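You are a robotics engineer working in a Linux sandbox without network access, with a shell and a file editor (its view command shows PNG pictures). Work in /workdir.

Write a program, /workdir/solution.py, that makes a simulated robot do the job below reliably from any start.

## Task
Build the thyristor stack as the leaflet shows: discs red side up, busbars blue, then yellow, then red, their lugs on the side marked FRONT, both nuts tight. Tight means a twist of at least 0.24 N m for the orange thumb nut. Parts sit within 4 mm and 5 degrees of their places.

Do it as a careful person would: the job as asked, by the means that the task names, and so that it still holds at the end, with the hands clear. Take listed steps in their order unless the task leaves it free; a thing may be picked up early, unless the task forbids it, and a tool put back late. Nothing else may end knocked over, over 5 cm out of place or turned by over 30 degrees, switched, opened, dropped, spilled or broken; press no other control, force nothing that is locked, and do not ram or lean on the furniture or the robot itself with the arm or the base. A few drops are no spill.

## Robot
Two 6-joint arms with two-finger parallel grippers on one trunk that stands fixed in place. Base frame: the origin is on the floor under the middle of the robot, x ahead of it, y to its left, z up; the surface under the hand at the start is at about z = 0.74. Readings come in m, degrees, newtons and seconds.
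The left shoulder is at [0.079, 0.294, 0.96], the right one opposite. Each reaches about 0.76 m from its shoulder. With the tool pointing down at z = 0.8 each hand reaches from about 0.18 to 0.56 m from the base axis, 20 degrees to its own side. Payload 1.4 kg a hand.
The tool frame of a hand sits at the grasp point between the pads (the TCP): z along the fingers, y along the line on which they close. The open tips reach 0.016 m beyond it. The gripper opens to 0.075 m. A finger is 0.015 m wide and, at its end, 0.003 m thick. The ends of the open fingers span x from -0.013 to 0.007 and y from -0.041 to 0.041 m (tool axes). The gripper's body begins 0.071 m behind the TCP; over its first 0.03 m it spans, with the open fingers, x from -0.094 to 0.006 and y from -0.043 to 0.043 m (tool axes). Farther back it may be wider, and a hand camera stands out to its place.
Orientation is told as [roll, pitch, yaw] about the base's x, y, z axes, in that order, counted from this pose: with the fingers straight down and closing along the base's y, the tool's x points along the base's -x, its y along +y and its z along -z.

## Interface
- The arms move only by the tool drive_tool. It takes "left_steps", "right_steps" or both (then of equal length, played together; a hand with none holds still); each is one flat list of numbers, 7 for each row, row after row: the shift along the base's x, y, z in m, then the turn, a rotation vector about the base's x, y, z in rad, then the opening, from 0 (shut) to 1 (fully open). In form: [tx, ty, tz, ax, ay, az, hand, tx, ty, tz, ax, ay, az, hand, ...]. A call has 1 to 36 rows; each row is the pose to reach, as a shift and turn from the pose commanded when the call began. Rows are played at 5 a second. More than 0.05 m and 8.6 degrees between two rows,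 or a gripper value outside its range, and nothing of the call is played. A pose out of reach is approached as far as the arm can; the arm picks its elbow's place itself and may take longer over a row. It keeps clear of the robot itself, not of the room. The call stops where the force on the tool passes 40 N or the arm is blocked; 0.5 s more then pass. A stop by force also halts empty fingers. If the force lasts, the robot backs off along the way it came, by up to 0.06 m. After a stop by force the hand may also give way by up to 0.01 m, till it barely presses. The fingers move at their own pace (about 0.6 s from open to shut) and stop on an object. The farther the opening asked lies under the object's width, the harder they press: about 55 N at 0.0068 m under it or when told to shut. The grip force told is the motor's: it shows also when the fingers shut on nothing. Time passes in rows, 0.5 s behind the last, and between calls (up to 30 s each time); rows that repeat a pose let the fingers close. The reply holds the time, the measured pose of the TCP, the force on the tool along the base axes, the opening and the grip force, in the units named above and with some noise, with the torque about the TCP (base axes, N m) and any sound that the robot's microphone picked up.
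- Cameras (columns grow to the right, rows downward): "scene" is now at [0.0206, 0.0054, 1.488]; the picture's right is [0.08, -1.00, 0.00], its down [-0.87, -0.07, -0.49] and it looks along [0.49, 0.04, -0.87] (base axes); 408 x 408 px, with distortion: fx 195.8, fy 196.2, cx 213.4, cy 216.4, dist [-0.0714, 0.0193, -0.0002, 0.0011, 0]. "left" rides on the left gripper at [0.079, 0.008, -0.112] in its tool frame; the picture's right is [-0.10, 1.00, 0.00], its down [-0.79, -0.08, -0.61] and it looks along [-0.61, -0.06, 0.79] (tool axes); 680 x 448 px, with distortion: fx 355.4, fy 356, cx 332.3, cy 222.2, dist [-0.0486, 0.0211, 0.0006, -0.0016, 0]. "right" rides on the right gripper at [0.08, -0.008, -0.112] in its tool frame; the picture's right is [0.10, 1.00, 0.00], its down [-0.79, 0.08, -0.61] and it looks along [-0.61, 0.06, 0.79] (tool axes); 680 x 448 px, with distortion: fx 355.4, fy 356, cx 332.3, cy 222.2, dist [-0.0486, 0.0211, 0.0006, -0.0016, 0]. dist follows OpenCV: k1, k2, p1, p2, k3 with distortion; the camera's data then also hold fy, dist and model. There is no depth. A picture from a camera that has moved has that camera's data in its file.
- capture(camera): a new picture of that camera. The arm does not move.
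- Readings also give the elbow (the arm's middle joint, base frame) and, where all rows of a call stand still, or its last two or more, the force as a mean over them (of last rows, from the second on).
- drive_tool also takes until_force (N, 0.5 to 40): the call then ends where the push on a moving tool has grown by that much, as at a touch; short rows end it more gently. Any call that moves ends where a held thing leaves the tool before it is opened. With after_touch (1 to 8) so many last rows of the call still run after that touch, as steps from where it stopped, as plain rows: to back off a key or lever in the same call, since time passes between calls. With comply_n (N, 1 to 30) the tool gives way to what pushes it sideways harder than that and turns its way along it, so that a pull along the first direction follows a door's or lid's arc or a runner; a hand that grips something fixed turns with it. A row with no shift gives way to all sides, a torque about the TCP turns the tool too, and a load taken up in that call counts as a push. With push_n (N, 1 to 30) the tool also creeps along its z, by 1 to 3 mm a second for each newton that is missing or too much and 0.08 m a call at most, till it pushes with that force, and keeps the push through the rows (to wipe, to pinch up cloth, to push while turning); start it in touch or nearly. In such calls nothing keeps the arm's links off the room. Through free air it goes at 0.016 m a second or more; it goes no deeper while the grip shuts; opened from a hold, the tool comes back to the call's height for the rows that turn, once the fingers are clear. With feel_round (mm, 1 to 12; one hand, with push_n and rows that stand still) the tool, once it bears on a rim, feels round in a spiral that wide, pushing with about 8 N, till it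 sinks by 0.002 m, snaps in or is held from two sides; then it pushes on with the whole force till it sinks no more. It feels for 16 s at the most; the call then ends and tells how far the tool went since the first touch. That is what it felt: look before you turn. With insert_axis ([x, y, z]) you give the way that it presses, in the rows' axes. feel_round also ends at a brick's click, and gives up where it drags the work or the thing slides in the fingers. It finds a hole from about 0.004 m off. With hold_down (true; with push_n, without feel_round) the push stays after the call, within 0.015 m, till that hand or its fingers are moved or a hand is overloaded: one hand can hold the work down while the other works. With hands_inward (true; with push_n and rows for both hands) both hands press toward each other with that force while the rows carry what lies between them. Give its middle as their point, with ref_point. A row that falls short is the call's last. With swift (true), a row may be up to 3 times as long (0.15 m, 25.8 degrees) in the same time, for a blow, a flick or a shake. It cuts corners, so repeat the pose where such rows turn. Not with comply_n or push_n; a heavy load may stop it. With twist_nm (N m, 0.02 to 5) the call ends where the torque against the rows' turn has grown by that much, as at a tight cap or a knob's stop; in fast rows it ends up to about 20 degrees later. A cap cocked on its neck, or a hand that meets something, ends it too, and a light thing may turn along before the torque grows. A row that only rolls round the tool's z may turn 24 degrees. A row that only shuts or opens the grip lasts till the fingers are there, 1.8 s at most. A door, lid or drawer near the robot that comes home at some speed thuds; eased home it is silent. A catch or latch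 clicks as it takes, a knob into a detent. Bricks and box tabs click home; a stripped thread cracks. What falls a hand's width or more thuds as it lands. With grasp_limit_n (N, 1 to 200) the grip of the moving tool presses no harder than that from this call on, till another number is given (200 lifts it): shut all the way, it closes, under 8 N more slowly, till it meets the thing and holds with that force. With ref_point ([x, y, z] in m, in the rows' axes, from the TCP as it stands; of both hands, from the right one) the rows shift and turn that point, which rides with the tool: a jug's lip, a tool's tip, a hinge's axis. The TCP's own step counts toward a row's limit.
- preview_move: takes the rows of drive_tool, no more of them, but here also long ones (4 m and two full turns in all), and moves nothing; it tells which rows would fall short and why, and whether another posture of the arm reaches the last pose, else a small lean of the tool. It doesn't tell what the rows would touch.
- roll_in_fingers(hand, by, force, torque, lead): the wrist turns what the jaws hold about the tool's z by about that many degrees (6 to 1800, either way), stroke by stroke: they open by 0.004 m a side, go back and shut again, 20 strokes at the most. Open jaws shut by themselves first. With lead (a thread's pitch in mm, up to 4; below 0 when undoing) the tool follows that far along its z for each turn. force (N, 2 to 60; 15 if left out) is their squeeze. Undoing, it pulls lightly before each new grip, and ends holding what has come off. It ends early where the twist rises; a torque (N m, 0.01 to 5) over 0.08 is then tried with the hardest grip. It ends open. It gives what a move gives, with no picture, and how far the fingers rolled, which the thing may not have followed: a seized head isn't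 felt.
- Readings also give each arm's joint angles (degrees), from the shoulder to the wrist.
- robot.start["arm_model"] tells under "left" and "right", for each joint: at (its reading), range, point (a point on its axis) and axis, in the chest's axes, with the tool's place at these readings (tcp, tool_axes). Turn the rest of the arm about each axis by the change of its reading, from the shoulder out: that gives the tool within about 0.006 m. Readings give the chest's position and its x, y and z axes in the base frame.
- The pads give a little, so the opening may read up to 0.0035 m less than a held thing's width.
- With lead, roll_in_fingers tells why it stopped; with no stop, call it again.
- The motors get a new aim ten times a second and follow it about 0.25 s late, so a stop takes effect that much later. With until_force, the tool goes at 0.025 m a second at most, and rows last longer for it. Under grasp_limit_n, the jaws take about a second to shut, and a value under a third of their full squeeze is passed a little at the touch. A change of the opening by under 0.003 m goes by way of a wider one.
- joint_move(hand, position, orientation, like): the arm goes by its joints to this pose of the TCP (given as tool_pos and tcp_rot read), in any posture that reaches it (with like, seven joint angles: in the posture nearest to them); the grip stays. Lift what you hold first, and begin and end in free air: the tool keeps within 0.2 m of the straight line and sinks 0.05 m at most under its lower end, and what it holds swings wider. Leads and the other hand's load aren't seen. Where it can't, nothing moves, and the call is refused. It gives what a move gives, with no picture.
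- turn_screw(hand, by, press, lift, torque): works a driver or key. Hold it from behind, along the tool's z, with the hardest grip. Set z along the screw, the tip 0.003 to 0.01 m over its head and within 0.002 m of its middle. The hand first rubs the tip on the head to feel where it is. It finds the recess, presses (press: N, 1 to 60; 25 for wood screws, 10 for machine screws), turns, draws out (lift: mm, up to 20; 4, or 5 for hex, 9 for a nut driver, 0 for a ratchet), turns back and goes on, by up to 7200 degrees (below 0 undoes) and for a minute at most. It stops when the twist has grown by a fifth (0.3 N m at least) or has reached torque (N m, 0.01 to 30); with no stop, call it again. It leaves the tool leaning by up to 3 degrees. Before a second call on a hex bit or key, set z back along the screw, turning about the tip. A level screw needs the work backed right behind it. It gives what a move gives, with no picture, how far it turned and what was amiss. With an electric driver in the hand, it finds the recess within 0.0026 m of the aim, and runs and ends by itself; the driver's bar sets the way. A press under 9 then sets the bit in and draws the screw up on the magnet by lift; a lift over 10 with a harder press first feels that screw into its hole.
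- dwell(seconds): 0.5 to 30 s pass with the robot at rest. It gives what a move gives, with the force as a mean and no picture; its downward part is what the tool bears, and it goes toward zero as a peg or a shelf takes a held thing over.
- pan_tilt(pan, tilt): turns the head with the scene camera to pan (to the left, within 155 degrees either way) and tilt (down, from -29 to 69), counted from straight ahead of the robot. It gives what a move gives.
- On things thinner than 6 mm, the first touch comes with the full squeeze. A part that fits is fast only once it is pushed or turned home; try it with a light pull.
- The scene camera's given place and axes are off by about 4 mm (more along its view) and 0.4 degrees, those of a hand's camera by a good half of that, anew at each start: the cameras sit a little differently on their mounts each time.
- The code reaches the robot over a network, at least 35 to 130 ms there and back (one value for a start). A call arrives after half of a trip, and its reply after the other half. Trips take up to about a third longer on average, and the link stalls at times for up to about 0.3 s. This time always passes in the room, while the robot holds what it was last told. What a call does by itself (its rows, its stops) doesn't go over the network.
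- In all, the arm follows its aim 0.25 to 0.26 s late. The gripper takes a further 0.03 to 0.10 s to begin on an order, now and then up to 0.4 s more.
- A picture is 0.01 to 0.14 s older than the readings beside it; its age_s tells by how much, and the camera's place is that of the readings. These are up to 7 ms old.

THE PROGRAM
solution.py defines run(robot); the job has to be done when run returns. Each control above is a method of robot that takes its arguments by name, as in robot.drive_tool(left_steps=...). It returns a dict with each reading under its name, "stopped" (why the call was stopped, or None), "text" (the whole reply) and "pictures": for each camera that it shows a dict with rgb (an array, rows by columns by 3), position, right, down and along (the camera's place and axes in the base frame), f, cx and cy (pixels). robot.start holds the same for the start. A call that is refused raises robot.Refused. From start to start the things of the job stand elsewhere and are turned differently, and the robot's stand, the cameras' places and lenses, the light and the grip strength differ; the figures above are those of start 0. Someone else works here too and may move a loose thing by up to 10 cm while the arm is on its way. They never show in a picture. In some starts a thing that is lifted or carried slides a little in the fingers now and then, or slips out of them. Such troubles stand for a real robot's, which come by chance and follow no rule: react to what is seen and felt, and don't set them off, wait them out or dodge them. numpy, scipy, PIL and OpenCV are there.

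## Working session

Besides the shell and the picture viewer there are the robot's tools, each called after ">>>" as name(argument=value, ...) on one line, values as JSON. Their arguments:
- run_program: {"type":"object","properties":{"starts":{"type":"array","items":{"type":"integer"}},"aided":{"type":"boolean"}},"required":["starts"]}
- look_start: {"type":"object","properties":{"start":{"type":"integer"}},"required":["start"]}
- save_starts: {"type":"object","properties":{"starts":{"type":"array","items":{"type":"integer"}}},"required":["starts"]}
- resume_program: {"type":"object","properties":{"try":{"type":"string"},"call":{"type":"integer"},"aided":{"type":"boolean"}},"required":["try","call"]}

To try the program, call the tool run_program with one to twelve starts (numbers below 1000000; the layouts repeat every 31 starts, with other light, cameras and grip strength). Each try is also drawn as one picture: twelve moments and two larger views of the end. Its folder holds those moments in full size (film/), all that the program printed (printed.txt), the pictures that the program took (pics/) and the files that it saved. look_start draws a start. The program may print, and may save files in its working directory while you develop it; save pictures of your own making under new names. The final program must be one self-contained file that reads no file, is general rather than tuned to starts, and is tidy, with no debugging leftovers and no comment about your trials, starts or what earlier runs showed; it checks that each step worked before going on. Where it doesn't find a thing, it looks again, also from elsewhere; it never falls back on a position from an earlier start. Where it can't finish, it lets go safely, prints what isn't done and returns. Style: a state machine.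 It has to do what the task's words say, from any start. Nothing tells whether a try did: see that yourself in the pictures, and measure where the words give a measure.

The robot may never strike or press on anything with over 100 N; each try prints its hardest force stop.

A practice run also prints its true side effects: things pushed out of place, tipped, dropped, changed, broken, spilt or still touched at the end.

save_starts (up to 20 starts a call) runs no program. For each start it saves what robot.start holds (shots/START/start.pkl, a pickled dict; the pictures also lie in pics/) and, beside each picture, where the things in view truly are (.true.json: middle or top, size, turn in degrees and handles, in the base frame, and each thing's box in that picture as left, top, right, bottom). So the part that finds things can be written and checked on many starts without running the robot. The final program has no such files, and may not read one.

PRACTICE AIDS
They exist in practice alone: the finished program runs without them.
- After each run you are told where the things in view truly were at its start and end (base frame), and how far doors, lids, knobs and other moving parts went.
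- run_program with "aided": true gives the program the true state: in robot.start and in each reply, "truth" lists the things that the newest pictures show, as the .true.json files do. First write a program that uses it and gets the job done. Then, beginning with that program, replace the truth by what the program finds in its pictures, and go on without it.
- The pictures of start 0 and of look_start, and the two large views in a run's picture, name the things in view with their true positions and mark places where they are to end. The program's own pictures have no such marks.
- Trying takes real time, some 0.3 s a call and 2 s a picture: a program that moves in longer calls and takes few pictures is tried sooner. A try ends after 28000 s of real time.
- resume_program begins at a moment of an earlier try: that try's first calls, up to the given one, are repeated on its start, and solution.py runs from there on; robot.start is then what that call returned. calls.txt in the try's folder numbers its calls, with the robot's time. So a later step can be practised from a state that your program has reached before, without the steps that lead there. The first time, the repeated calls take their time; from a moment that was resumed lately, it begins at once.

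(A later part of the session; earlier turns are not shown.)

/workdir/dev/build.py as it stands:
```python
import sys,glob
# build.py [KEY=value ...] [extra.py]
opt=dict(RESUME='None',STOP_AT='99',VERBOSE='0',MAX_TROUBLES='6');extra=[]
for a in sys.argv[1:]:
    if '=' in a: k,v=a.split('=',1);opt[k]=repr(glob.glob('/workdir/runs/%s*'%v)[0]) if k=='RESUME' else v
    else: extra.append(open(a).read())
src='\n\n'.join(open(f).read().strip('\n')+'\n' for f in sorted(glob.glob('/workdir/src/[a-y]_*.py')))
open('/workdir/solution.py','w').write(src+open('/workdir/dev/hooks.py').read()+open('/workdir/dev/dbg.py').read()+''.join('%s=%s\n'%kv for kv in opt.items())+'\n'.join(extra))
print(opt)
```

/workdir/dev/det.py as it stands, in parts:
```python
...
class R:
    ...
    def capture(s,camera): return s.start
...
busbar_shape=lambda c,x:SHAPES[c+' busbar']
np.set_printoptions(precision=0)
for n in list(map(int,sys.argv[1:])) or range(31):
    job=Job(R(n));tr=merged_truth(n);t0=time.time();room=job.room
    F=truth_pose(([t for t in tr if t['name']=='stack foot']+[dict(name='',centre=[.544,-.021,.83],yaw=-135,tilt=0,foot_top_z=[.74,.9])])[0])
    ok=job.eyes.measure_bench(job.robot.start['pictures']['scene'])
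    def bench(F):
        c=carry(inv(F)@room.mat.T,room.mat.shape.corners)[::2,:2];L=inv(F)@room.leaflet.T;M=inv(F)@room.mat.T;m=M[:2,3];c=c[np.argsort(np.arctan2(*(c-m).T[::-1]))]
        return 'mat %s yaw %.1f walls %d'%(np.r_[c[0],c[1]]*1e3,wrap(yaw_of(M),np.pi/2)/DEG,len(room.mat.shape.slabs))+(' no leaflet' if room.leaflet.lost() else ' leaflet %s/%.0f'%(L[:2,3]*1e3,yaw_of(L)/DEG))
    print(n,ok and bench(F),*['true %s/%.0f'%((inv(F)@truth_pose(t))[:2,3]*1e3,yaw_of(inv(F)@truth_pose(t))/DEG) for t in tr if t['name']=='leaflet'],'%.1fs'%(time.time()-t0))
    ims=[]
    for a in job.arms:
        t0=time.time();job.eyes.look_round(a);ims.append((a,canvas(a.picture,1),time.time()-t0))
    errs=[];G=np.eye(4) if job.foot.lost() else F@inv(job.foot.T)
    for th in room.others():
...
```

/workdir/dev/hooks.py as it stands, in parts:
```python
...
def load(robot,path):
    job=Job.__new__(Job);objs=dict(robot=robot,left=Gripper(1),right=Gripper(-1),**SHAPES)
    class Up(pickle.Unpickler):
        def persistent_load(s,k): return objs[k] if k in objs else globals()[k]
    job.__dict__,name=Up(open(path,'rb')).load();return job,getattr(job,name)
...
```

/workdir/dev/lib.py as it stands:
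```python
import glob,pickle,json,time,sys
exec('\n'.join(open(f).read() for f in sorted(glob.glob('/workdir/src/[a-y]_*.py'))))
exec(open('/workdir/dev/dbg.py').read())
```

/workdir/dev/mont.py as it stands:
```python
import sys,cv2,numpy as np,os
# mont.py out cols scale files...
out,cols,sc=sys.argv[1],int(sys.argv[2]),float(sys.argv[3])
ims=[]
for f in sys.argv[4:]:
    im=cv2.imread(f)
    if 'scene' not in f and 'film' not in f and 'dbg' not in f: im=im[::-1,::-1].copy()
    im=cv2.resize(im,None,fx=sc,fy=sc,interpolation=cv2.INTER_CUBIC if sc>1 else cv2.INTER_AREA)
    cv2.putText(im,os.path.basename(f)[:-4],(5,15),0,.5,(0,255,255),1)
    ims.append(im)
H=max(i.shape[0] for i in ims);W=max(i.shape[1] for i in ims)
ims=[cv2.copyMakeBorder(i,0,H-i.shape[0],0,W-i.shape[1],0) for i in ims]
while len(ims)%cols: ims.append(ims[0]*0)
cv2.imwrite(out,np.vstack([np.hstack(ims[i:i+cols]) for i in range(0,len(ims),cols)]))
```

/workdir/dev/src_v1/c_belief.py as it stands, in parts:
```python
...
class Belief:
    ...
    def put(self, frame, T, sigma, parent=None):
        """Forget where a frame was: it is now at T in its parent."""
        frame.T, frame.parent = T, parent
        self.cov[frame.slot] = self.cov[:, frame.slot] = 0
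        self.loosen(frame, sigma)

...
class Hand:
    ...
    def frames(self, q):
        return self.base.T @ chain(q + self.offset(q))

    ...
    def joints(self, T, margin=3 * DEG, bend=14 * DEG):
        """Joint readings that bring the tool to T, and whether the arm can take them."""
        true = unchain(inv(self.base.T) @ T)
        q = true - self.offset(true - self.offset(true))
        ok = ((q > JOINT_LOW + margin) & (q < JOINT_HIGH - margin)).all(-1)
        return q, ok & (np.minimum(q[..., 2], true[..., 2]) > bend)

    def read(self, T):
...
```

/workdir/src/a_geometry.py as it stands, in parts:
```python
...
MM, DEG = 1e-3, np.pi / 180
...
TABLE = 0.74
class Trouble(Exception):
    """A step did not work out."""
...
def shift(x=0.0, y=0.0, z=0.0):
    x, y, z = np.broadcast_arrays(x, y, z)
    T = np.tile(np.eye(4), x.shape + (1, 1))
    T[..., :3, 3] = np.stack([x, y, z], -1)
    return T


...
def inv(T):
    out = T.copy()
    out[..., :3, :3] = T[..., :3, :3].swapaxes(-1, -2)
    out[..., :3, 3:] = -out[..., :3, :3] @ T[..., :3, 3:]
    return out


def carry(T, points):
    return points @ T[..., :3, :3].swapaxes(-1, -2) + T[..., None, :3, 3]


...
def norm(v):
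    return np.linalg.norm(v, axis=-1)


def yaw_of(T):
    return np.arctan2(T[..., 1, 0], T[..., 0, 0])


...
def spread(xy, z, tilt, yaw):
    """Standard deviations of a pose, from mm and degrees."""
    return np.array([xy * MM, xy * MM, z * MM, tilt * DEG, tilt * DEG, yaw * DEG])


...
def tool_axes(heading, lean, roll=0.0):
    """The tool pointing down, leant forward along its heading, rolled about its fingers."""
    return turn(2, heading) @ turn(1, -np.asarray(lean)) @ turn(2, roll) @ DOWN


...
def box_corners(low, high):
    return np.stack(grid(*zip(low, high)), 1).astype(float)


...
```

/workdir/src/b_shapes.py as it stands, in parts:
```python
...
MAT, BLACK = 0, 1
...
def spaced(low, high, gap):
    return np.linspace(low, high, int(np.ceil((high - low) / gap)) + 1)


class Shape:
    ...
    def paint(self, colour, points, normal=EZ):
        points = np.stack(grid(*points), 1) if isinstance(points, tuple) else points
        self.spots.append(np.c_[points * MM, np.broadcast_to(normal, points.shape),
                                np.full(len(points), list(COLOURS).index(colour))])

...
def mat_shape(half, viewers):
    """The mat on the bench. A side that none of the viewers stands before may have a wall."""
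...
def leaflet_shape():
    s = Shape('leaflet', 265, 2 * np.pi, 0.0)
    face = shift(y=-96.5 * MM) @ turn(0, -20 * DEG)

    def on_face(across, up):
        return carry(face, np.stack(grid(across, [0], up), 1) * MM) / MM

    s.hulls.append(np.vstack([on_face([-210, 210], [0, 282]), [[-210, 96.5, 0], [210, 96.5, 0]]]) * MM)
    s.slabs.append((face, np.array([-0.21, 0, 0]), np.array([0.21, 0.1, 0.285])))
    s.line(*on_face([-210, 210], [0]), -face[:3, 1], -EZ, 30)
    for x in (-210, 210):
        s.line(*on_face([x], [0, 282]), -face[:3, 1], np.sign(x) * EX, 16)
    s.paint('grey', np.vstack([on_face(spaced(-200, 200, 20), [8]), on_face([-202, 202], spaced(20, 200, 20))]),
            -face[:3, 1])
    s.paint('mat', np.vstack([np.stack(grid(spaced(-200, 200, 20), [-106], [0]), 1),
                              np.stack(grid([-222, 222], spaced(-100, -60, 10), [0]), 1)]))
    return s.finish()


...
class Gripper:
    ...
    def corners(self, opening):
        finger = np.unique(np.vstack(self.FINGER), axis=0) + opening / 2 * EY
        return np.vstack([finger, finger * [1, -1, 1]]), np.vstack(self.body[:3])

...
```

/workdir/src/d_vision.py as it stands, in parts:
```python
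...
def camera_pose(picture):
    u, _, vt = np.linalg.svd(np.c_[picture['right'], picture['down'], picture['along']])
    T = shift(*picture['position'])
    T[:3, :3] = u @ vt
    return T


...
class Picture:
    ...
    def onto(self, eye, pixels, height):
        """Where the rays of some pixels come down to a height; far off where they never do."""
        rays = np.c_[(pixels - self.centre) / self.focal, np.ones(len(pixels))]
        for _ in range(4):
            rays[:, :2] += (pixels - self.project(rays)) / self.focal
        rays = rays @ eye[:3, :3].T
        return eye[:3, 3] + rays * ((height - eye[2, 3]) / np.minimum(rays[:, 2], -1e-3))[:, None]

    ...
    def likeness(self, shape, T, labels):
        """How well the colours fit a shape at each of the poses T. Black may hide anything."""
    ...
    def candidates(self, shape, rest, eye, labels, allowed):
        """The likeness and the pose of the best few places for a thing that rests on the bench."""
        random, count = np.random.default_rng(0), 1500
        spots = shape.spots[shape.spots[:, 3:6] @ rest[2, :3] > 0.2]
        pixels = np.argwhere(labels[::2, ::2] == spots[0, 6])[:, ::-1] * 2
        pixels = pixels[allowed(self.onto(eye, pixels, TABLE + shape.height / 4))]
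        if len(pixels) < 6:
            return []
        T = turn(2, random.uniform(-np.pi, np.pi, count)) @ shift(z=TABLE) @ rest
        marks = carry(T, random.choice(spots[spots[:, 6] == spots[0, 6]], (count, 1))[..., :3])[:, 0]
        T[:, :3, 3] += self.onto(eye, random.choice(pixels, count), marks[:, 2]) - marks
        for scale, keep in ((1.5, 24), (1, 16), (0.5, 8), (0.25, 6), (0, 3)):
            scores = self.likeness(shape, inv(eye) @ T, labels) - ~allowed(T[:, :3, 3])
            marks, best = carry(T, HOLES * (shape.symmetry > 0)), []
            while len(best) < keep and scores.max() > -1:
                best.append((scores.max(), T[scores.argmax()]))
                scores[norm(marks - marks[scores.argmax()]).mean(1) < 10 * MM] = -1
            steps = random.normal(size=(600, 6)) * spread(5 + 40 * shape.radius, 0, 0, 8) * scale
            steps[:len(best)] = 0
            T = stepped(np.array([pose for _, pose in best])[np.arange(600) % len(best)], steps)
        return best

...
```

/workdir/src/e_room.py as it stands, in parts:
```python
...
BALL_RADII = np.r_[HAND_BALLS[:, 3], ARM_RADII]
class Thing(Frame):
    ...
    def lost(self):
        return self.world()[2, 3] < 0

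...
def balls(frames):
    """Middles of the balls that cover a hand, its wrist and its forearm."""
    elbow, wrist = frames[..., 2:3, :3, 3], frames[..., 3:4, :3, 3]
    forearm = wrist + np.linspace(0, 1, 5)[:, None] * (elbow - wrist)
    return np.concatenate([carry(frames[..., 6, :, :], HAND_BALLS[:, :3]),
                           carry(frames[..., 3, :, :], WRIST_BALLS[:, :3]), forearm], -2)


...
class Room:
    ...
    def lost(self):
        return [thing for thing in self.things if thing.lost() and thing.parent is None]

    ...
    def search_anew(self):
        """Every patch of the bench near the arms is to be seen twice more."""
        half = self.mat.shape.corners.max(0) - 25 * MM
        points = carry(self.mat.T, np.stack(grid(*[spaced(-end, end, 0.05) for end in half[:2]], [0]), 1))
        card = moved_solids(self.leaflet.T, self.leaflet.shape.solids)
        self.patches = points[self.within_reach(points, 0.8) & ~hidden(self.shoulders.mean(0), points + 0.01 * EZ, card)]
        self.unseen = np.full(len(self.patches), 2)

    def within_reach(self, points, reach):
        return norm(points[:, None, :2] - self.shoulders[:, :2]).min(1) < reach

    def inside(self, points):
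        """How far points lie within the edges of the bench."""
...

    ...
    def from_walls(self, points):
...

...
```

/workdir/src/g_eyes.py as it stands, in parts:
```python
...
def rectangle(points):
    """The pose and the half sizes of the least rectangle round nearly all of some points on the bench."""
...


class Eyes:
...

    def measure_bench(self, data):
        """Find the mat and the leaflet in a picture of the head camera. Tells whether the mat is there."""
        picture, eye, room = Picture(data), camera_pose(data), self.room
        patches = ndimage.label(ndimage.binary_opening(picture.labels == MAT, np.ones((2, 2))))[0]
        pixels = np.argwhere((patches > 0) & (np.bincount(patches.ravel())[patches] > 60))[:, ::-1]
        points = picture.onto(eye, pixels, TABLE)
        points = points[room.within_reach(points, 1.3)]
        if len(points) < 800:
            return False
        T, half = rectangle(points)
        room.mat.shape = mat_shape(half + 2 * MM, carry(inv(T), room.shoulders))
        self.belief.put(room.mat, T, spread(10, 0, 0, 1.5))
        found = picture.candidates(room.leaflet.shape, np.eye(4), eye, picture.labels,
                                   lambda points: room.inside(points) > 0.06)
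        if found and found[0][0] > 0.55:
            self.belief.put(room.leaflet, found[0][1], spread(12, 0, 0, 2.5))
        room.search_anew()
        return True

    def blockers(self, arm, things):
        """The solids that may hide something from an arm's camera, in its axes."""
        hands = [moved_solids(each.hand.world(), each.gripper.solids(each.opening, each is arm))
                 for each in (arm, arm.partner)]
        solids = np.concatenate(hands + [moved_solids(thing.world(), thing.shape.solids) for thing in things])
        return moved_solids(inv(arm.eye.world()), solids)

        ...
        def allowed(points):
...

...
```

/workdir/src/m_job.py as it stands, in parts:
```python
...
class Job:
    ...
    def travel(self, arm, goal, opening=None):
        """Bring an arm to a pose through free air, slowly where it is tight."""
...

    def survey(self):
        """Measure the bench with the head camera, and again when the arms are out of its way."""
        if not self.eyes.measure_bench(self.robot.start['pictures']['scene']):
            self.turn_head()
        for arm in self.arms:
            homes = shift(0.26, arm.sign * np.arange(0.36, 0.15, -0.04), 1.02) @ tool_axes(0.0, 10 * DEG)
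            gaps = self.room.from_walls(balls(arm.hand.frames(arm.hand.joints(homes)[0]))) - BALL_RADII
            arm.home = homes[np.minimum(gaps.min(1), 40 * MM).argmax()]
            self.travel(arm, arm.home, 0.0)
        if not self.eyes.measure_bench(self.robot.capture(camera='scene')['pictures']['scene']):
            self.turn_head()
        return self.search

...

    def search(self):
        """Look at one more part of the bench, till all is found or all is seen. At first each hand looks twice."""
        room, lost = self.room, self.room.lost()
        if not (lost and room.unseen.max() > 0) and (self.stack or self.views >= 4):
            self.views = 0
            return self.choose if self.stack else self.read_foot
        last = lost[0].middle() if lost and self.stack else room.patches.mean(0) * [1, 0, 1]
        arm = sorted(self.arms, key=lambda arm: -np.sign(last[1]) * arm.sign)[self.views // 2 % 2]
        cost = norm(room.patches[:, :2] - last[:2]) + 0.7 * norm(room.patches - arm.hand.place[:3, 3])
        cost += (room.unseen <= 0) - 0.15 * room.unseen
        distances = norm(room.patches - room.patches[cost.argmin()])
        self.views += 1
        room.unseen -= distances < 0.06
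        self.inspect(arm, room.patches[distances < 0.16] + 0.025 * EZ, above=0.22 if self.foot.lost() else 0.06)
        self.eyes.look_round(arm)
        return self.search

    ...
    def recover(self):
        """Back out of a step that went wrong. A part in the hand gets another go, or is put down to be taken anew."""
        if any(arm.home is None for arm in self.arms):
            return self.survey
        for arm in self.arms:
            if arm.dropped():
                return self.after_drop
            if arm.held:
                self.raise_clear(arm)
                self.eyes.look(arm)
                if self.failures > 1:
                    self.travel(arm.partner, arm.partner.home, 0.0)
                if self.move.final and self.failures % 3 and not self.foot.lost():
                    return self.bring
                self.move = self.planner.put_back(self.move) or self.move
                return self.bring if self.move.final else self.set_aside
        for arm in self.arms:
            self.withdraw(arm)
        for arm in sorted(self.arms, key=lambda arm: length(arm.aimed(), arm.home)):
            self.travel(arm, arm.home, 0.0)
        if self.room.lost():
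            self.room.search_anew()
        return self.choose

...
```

```bash
cd /workdir; ls runs/016_start0/pics | grep scene; cat > dev/lab.py <<'E'
exec(open('/workdir/dev/lib.py').read())
pal=np.array([(80,160,80),(0,0,0),(190,190,190),(200,150,80),(255,0,0),(0,255,255),(0,0,255),(0,140,255),(60,110,200),(30,50,100),(0,130,130),(150,200,240)],np.uint8)
rows=[]
for f in sys.argv[1:]:
    j=json.load(open(f[:-4]+'.json'));im=cv2.imread(f);j['rgb']=im[:,:,::-1];p=Picture(j);x=np.vstack([im,pal[p.labels]]) if 'scene' in f else np.vstack([im[::-1,::-1],pal[p.labels][::-1,::-1]]);rows.append(x)
cv2.imwrite('m.png',np.hstack(rows))
E
rm -f m.png; python3 dev/lab.py $(ls runs/016_start0/pics/*scene.png | tail -1) $(ls runs/016_start22/pics/*scene.png | tail -1) shots/7/pics/000_scene.png shots/12/pics/000_scene.png
```

```text
000_scene.json
000_scene.png
004_scene.json
004_scene.png
```

View /workdir/m.png

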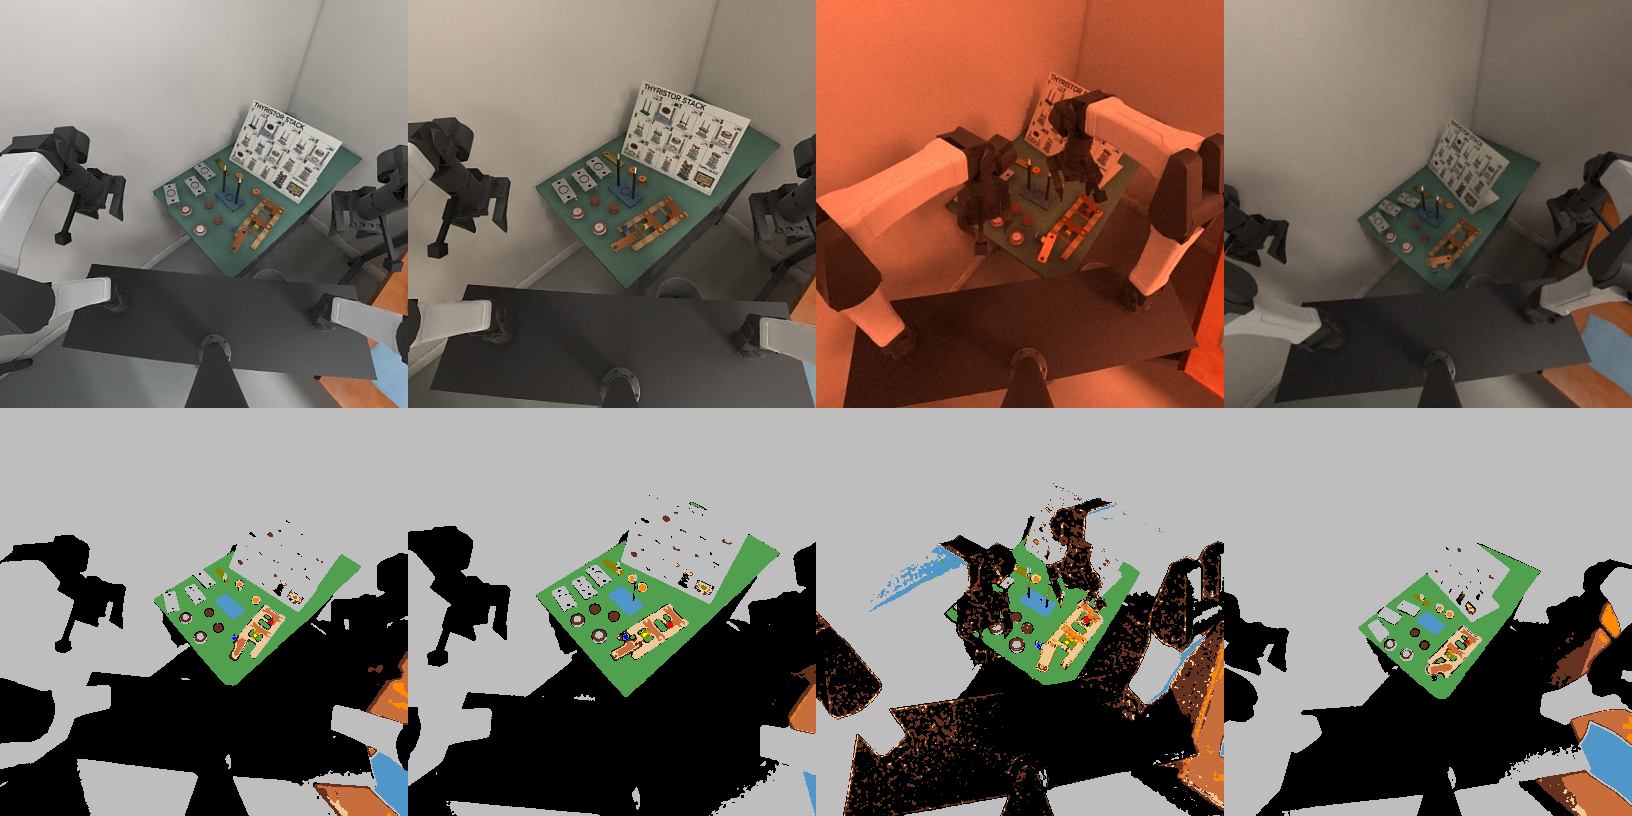

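```bash
cd /workdir; cat > dev/ed.py <<'E'
def sub(f,a,b,n=1):
    f=f if '/' in f else [x for x in __import__('glob').glob('/workdir/src/%s_*.py'%f)][0]
    s=open(f).read();assert s.count(a)>=1,(f,a);open(f,'w').write(s.replace(a,b) if n==0 else s.replace(a,b,n))
def cut(f,a,b,new):
    f=f if '/' in f else [x for x in __import__('glob').glob('/workdir/src/%s_*.py'%f)][0]
    s=open(f).read();i=s.index(a);j=s.index(b,i) if b else len(s);open(f,'w').write(s[:i]+new+s[j:])
E
python3 - <<'E'
exec(open('dev/ed.py').read())
sub('b',"""    s.paint('grey', np.vstack([on_face(spaced(-200, 200, 20), [8]), on_face([-202, 202], spaced(20, 200, 20))]),
            -face[:3, 1])
""","""    s.paint('grey', np.vstack([on_face(spaced(-200, 200, 20), [8, 60]), on_face([-202, 202], spaced(20, 120, 20))]))
""")
cut('g','    def measure_bench(','    def blockers(','''    def find_mat(self, data):
        """Measure the mat in a picture of the head camera. Tells whether it is there."""
        picture, room = Picture(data), self.room
        patches = ndimage.label(ndimage.binary_opening(picture.labels == MAT, np.ones((2, 2))))[0]
        pixels = np.argwhere((patches > 0) & (np.bincount(patches.ravel())[patches] > 60))[:, ::-1]
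        points = picture.onto(camera_pose(data), pixels, TABLE)
        points = points[room.within_reach(points, 1.3)]
        if len(points) > 800:
            T, half = rectangle(points)
            room.mat.shape = mat_shape(half, carry(inv(T), room.shoulders))
            self.belief.put(room.mat, T, spread(10, 0, 0, 1.5))
        return len(points) > 800

    def find_leaflet(self, data):
        picture, room = Picture(data), self.room
        found = picture.candidates(room.leaflet.shape, np.eye(4), camera_pose(data), picture.labels,
                                   lambda points: room.inside(points) > 0.08)
        if found and found[0][0] > 0.7:
            self.belief.put(room.leaflet, found[0][1], spread(12, 0, 0, 2.5))
        return not room.leaflet.lost()

''')
cut('m','    def survey(','    def search(','''    def head_pictures(self):
        yield self.robot.capture(camera='scene')['pictures']['scene']
        for pan in (0, 30, -30):
            self.robot.pan_tilt(pan=pan, tilt=58)
            yield self.robot.capture(camera='scene')['pictures']['scene']

    def survey(self):
        """Measure the bench with the head camera, and again when the arms are out of its way."""
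        eyes = self.eyes
        if not eyes.find_mat(self.robot.start['pictures']['scene']) and not any(map(eyes.find_mat, self.head_pictures())):
            raise Trouble('the bench is not seen')
        for arm in self.arms:
            homes = shift(0.26, arm.sign * np.arange(0.36, 0.15, -0.04), 1.02) @ tool_axes(0.0, 10 * DEG)
            gaps = self.room.from_walls(balls(arm.hand.frames(arm.hand.joints(homes)[0]))) - BALL_RADII
            arm.home = homes[np.minimum(gaps.min(1), 40 * MM).argmax()]
            self.travel(arm, arm.home, 0.0)
        for data in self.head_pictures():
            if eyes.find_mat(data) and eyes.find_leaflet(data):
                break
        self.room.search_anew()
        return self.search

''')
sub('m',"if any(arm.home is None for arm in self.arms):","if not len(self.room.patches):")
sub('dev/det.py',"ok=job.eyes.measure_bench(job.robot.start['pictures']['scene'])","D=job.robot.start['pictures']['scene'];ok=job.eyes.find_mat(D);job.eyes.find_leaflet(D);room.search_anew()")
E
python3 dev/build.py; timeout 570 python3 dev/det.py
```

```text
{'RESUME': 'None', 'STOP_AT': '99', 'VERBOSE': '0', 'MAX_TROUBLES': '6'}
0 mat [-265. -250.  281. -250.] yaw 0.0 walls 2 leaflet [ 25. 657.]/177 0.1s
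    abs [-13.   0.] lost ['cooli', 'cooli', 'cooli', 'insul'] off [] 1.6s 1.3s mat [-270. -251.  276. -253.] yaw -0.2 walls 2 leaflet [ 41. 647.]/177
1 mat [-283. -249.  275. -253.] yaw -0.5 walls 2 leaflet [-101.  651.]/174 0.1s
    abs [10.  4.] lost [] off ['cooli 5mm/1', 'blue  5mm/0', 'yello 6mm/0', 'busba 6mm/1'] 1.0s 0.7s mat [-298. -245.  260. -256.] yaw -1.1 walls 2 leaflet [-85. 659.]/171
2 mat [-269. -247.  282. -247.] yaw 0.0 walls 2 leaflet [-162.  342.]/-56 0.2s
    abs [ 3. 11.] lost ['cooli', 'cooli', 'cooli', 'insul', 'clamp'] off ['disc 6mm/0', 'insul 6mm/0', 'blue  10mm/1', 'yello 9mm/1', 'red b 7mm/1'] 0.8s 1.6s mat [-271. -253.  279. -256.] yaw -0.3 walls 2 leaflet [-170.  337.]/-56
3 mat [-289. -253.  270. -248.] yaw 0.5 walls 2 leaflet [ 99. 435.]/97 0.2s
    abs [ -5. -11.] lost ['cooli', 'cooli', 'cooli'] off [] 1.5s 1.2s mat [-282. -250.  276. -253.] yaw -0.2 walls 2 leaflet [118. 438.]/96
4 mat [-267. -262.  285. -262.] yaw 0.0 walls 2 leaflet [-27. 292.]/7 0.2s
    abs [4. 2.] lost ['cooli', 'cooli', 'cooli', 'thumb'] off ['clamp 7mm/0', 'blue  7mm/0', 'busba 101mm/0'] 1.7s 0.5s mat [-296. -254.  256. -248.] yaw 0.6 walls 2 leaflet [-32. 304.]/7
5 mat [-276. -252.  282. -252.] yaw 0.0 walls 2 leaflet [  2. 303.]/-6 0.2s
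    abs [0. 0.] lost ['foot', 'disc', 'clamp', 'thumb', 'thumb'] off ['disc 19mm/0', 'cooli 19mm/2', 'cooli 20mm/1', 'cooli 19mm/2', 'insul 18mm/0', 'insul 17mm/0', 'blue  16mm/1', 'yello 13mm/1', 'red b 16mm/1', 'busba 7mm/1'] 1.3s 0.8s 
6 mat [-255. -257.  280. -257.] yaw 0.0 walls 2 leaflet [-128.  282.]/4 true [-23. 304.]/6 0.2s
    abs [2. 4.] lost ['cooli'] off ['busba 8mm/0'] 1.5s 0.8s mat [-260. -251.  276. -250.] yaw 0.1 walls 2 leaflet [-117.  301.]/8
7 mat [-270. -257.  273. -253.] yaw 0.5 walls 2 no leaflet true [ -8. 286.]/-9 0.2s
    abs [11. -4.] lost ['cooli', 'cooli', 'cooli', 'thumb'] off ['blue  8mm/0', 'yello 5mm/0', 'red b 6mm/1'] 1.5s 1.4s mat [-268. -251.  275. -251.] yaw 0.1 walls 2 no leaflet
8 mat [-250. -261.  297. -237.] yaw 2.5 walls 2 leaflet [-12. 328.]/12 0.1s
    abs [ 10. -10.] lost [] off [] 1.1s 0.6s mat [-272. -250.  276. -250.] yaw 0.0 walls 2 leaflet [ -1. 343.]/10
9 mat [-273. -258.  283. -248.] yaw 1.0 walls 2 leaflet [ 22. 312.]/-3 true [ 18. 298.]/-8 0.2s
    abs [-1.  0.] lost ['cooli', 'cooli', 'busba'] off ['red b 6mm/0'] 1.6s 1.2s mat [-279. -252.  277. -250.] yaw 0.2 walls 2 leaflet [ 15. 304.]/-6
10 mat [-270. -246.  270. -256.] yaw -1.0 walls 2 leaflet [-17. 269.]/-4 0.1s
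    abs [16.  1.] lost ['cooli'] off ['red b 9mm/1'] 1.2s 0.7s mat [-266. -248.  274. -253.] yaw -0.5 walls 2 leaflet [-27. 276.]/-3
11 mat [-276. -259.  274. -259.] yaw 0.0 walls 2 leaflet [185. 419.]/3 0.2s
    abs [1. 3.] lost ['cooli', 'cooli', 'cooli', 'insul', 'red b', 'busba'] off ['disc 6mm/0', 'blue  9mm/0', 'yello 6mm/1'] 0.9s 1.6s mat [-271. -253.  279. -255.] yaw -0.2 walls 2 leaflet [189. 414.]/2
12 mat [-258. -257.  283. -257.] yaw 0.0 walls 2 leaflet [ -7. 280.]/-17 0.2s
    abs [ 5. -6.] lost ['cooli', 'cooli', 'cooli', 'clamp', 'thumb', 'thumb', 'blue '] off ['foot?', 'disc 5mm/0', 'red b 7mm/1', 'busba 9mm/0'] 1.1s 1.2s mat [-263. -251.  278. -249.] yaw 0.3 walls 2 leaflet [ -1. 288.]/-18
13 mat [-279. -257.  277. -257.] yaw 0.0 walls 2 leaflet [-51. 300.]/0 0.2s
    abs [9. 0.] lost ['cooli', 'busba'] off ['red b 5mm/0'] 1.6s 1.0s mat [-281. -251.  275. -253.] yaw -0.1 walls 2 leaflet [-37. 304.]/3
14 mat [-265. -246.  283. -250.] yaw -0.5 walls 2 leaflet [-25. 292.]/5 0.2s
    abs [2. 4.] lost ['cooli', 'cooli'] off [] 1.6s 1.0s mat [-272. -250.  275. -250.] yaw 0.1 walls 2 leaflet [-39. 281.]/-0
15 mat [-277. -260.  272. -260.] yaw 0.0 walls 2 leaflet [183. 413.]/4 0.2s
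    abs [ 1. -9.] lost ['cooli', 'cooli', 'insul'] off ['red b 9mm/0'] 1.5s 1.1s mat [-273. -250.  276. -252.] yaw -0.2 walls 2 leaflet [192. 418.]/4
16 mat [-286. -243.  275. -248.] yaw -0.5 walls 2 leaflet [-27. 681.]/179 true [ 36. 265.]/-5 0.2s
    abs [2. 4.] lost ['cooli', 'cooli', 'insul'] off [] 1.3s 1.4s mat [-285. -250.  275. -253.] yaw -0.3 walls 2 leaflet [-15. 680.]/178
17 mat [-282. -250.  275. -255.] yaw -0.5 walls 2 leaflet [  9. 652.]/179 true [ 30. 248.]/2 0.1s
    abs [13.  4.] lost ['cooli', 'cooli', 'cooli'] off ['disc 6mm/0', 'insul 6mm/0', 'insul 7mm/0', 'clamp 8mm/1', 'blue  8mm/0', 'yello 8mm/1', 'busba 7mm/1'] 1.5s 1.7s mat [-285. -238.  271. -248.] yaw -1.0 walls 2 leaflet [ 27. 657.]/176
18 mat [-269. -254.  277. -249.] yaw 0.5 walls 2 leaflet [ -9. 299.]/-8 0.2s
    abs [15. -3.] lost ['cooli', 'cooli', 'cooli'] off ['blue  6mm/0', 'red b 6mm/1'] 1.6s 1.1s mat [-271. -251.  276. -251.] yaw 0.0 walls 2 leaflet [-18. 306.]/-9
19 mat [-269. -251.  275. -251.] yaw 0.0 walls 2 leaflet [-35. 280.]/1 true [-27. 280.]/-0 0.1s
    abs [-7. -4.] lost ['cooli', 'cooli', 'cooli', 'thumb'] off [] 1.6s 1.1s mat [-267. -251.  276. -251.] yaw 0.0 walls 2 leaflet [-33. 286.]/-0
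20 mat [-271. -256.  278. -251.] yaw 0.5 walls 2 leaflet [-30. 304.]/-7 true [-25. 302.]/-6 0.2s
    abs [ 1. -8.] lost ['cooli', 'cooli'] off [] 1.5s 1.1s mat [-273. -251.  276. -251.] yaw 0.0 walls 2 leaflet [-23. 306.]/-6
21 mat [-274. -251.  279. -251.] yaw 0.0 walls 2 leaflet [-177.  272.]/-0 0.1s
    abs [11. -5.] lost ['cooli', 'cooli', 'cooli', 'busba'] off ['red b 7mm/1'] 1.6s 1.4s mat [-274. -255.  280. -247.] yaw 0.8 walls 2 leaflet [-177.  276.]/-1
22 mat [-277. -248.  274. -253.] yaw -0.5 walls 2 leaflet [-16. 648.]/-180 0.2s
    abs [22.  1.] lost ['insul', 'busba'] off ['clamp 68mm/0', 'blue  6mm/1', 'red b 8mm/0'] 1.0s 0.9s mat [-274. -252.  277. -254.] yaw -0.2 walls 2 leaflet [-42. 662.]/-179
23 mat [-271. -243.  277. -253.] yaw -1.0 walls 2 leaflet [  7. 283.]/-1 0.2s
    abs [ 1. -5.] lost ['cooli', 'cooli', 'cooli', 'thumb', 'thumb'] off ['disc 5mm/0', 'clamp 9mm/3', 'blue  15mm/0', 'yello 8mm/0', 'red b 7mm/1', 'busba 54mm/1'] 1.7s 0.5s mat [-266. -248.  281. -249.] yaw -0.0 walls 2 leaflet [  4. 290.]/1
24 mat [-271. -261.  274. -261.] yaw 0.0 walls 2 leaflet [-37. 312.]/6 0.2s
    abs [8. 2.] lost ['cooli', 'cooli', 'cooli', 'clamp', 'thumb', 'thumb'] off ['busba 89mm/0'] 1.7s 1.1s mat [-271. -252.  274. -253.] yaw -0.1 walls 2 leaflet [-44. 316.]/6
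25 mat [-274. -265.  278. -255.] yaw 1.0 walls 2 leaflet [ 98. 423.]/95 0.2s
    abs [ 1. -2.] lost [] off [] 0.9s 0.7s mat [-276. -251.  276. -252.] yaw -0.1 walls 2 leaflet [104. 423.]/94
26 mat [-278. -257.  273. -257.] yaw 0.0 walls 2 leaflet [-26. 318.]/4 0.2s
    abs [-3. -0.] lost ['cooli'] off ['blue  6mm/1', 'yello 6mm/1', 'red b 6mm/0'] 1.2s 1.1s mat [-274. -252.  278. -253.] yaw -0.1 walls 2 leaflet [-33. 310.]/3
27 mat [-285. -247.  266. -251.] yaw -0.5 walls 2 leaflet [-40. 305.]/-11 true [-31. 297.]/-11 0.2s
    abs [7. 0.] lost ['cooli', 'cooli', 'cooli', 'busba'] off ['blue  14mm/0'] 1.7s 1.3s mat [-304. -251.  247. -250.] yaw 0.0 walls 2 leaflet [-49. 306.]/-11
28 mat [-271. -251.  277. -246.] yaw 0.5 walls 2 no leaflet true [ 32. 298.]/5 0.2s
    abs [5. 0.] lost ['thumb'] off ['blue  10mm/0', 'red b 5mm/0', 'busba 30mm/0'] 1.3s 0.7s mat [-313. -251.  235. -250.] yaw 0.1 walls 2 no leaflet
29 mat [-259. -261.  288. -247.] yaw 1.5 walls 2 leaflet [-29. 335.]/34 true [  4. 262.]/-3 0.2s
    abs [ -3. -12.] lost [] off [] 1.3s 0.6s mat [-272. -250.  275. -251.] yaw -0.2 walls 2 leaflet [ -8. 342.]/32
30 mat [-278. -246.  271. -255.] yaw -1.0 walls 2 leaflet [-22. 298.]/-6 true [-13. 293.]/-6 0.2s
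    abs [21.  2.] lost ['cooli', 'cooli', 'cooli'] off ['insul 10mm/0', 'thumb 6mm/0'] 1.5s 1.3s mat [-272. -249.  277. -249.] yaw -0.0 walls 2 leaflet [-36. 297.]/-5
```

```bash
cd /workdir; python3 - <<'E'
exec(open('dev/ed.py').read())
sub('d',"""            scores = self.likeness(shape, inv(eye) @ T, labels) - ~allowed(T[:, :3, 3])
""","""            scores = self.likeness(shape, inv(eye) @ T, labels) - ~allowed(carry(T, base)).all(1)
""")
sub('d',"""        random, count = np.random.default_rng(0), 1500
""","""        random, count = np.random.default_rng(0), 2500
        base = box_corners(shape.corners.min(0), shape.corners.max(0))[::2]
""")
sub('g',"lambda points: room.inside(points) > 0.08)","lambda points: (room.inside(points) > -0.02) & room.within_reach(points, 1.05))")
sub('e',"norm(points[:, None, :2] - self.shoulders[:, :2]).min(1) < reach","norm(points[..., None, :2] - self.shoulders[:, :2]).min(-1) < reach")
sub('dev/det.py',"np.set_printoptions(precision=0)","""np.set_printoptions(precision=0)
import os
if os.environ.get('V'):
    _c=Picture.candidates;_f=Eyes.fit
    def c(s,shape,*a):
        r=_c(s,shape,*a)
        if os.environ['V'] in shape.name: print('   cand',shape.name,*['%.2f %s/%.0f'%(l,(inv(F)@T)[:2,3]*1e3,yaw_of(inv(F)@T)/DEG) for l,T in r])
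        return r
    def f(s,arm,thing,*a,**k):
        r=_f(s,arm,thing,*a,**k)
        if k and os.environ['V'] in thing.shape.name: print('      fit %.2f/%d/%.0f'%(r.share,r.count,r.surprise))
        return r
    Picture.candidates=c;Eyes.fit=f""")
E
V=cool timeout 570 python3 dev/det.py 0 17 19 30; rm -f m.png; python3 dev/mont.py m.png 1 0.7 /tmp/det_{0,17,19}_dbg.png
```

```text
0 mat [-265. -250.  281. -250.] yaw 0.0 walls 2 leaflet [  5. 300.]/9 0.2s
   cand cooling block 1.00 [-200.   15.]/176 1.00 [-220.   20.]/-4 1.00 [-159.  -74.]/173
      fit 0.90/113/1
   cand cooling block 1.00 [-187. -195.]/-19 1.00 [-156.  -78.]/-7 1.00 [-190. -190.]/159
      fit 0.91/103/4
   cand cooling block 1.00 [-160.  -83.]/-5 1.00 [-158.  -83.]/173 0.95 [-150.  -82.]/-5
      fit 0.88/113/2
    abs [-6.  2.] lost ['insul'] off [] 1.5s 0.8s mat [-271. -250.  275. -253.] yaw -0.2 walls 2 leaflet [ -1. 300.]/8
17 mat [-282. -250.  275. -255.] yaw -0.5 walls 2 leaflet [137. 315.]/91 true [ 30. 248.]/2 0.4s
   cand cooling block 1.00 [-95. -95.]/4 1.00 [-96. -99.]/-175 1.00 [-152.   -6.]/175
      fit 0.89/113/3
   cand cooling block 1.00 [-148.  -16.]/174 1.00 [-147. -194.]/-171 1.00 [-144.  -16.]/-7
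      fit 0.91/113/2
   cand cooling block 1.00 [-149. -190.]/14 0.97 [-154. -194.]/-170 0.97 [-158. -193.]/15
      fit 0.87/105/2
    abs [ 4. -0.] lost ['clamp'] off [] 1.2s 0.8s mat [-281. -250.  275. -252.] yaw -0.2 walls 2 leaflet [129. 362.]/95
19 mat [-269. -251.  275. -251.] yaw 0.0 walls 2 leaflet [-33. 279.]/1 true [-27. 280.]/-0 0.2s
   cand cooling block 1.00 [-228.  -86.]/1 1.00 [-204.  -87.]/177 1.00 [-203.  -89.]/-3
      fit 0.91/113/26
   cand cooling block 1.00 [-154.    2.]/0 1.00 [-155.    0.]/176 0.97 [-145.   -0.]/-7
      fit 0.95/106/1
   cand cooling block 0.80 [-197. -175.]/16 0.77 [-205. -179.]/-163 0.77 [-207. -182.]/15
      fit 0.88/58/2
    abs [-7. -3.] lost ['thumb'] off [] 1.4s 0.7s mat [-268. -251.  276. -250.] yaw 0.0 walls 2 leaflet [-23. 286.]/-0
30 mat [-278. -246.  271. -255.] yaw -1.0 walls 2 leaflet [ -4. 296.]/-6 true [-13. 293.]/-6 0.2s
   cand cooling block 1.00 [-230.  -94.]/-11 1.00 [-212.  -98.]/179 1.00 [-212.  -97.]/-12
      fit 0.30/106/9
      fit 0.86/113/40
      fit 0.42/113/36
   cand cooling block 1.00 [-230.  -94.]/-11 1.00 [-212.  -98.]/179 1.00 [-212.  -97.]/-12
      fit 0.30/106/9
      fit 0.86/113/40
      fit 0.42/113/36
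   cand cooling block 1.00 [-230.  -94.]/-11 1.00 [-212.  -98.]/179 1.00 [-212.  -97.]/-12
      fit 0.30/106/9
      fit 0.86/113/40
      fit 0.42/113/36
   cand cooling block 1.00 [-200.  -98.]/-4 1.00 [-137. -201.]/-30 1.00 [-207.  -96.]/173
      fit 0.96/113/28
   cand cooling block 1.00 [-140. -199.]/-29 1.00 [-142. -199.]/147 0.91 [-143. -198.]/161
      fit 0.92/113/4
   cand cooling block 0.71 [-242. -114.]/98 0.71 [-242. -115.]/-81 0.68 [-245.  -93.]/-83
      fit 0.27/86/8
      fit 0.29/89/10
    abs [14. -1.] lost ['cooli'] off [] 1.8s 1.0s mat [-272. -250.  277. -250.] yaw -0.0 walls 2 leaflet [ -4. 298.]/-6
```

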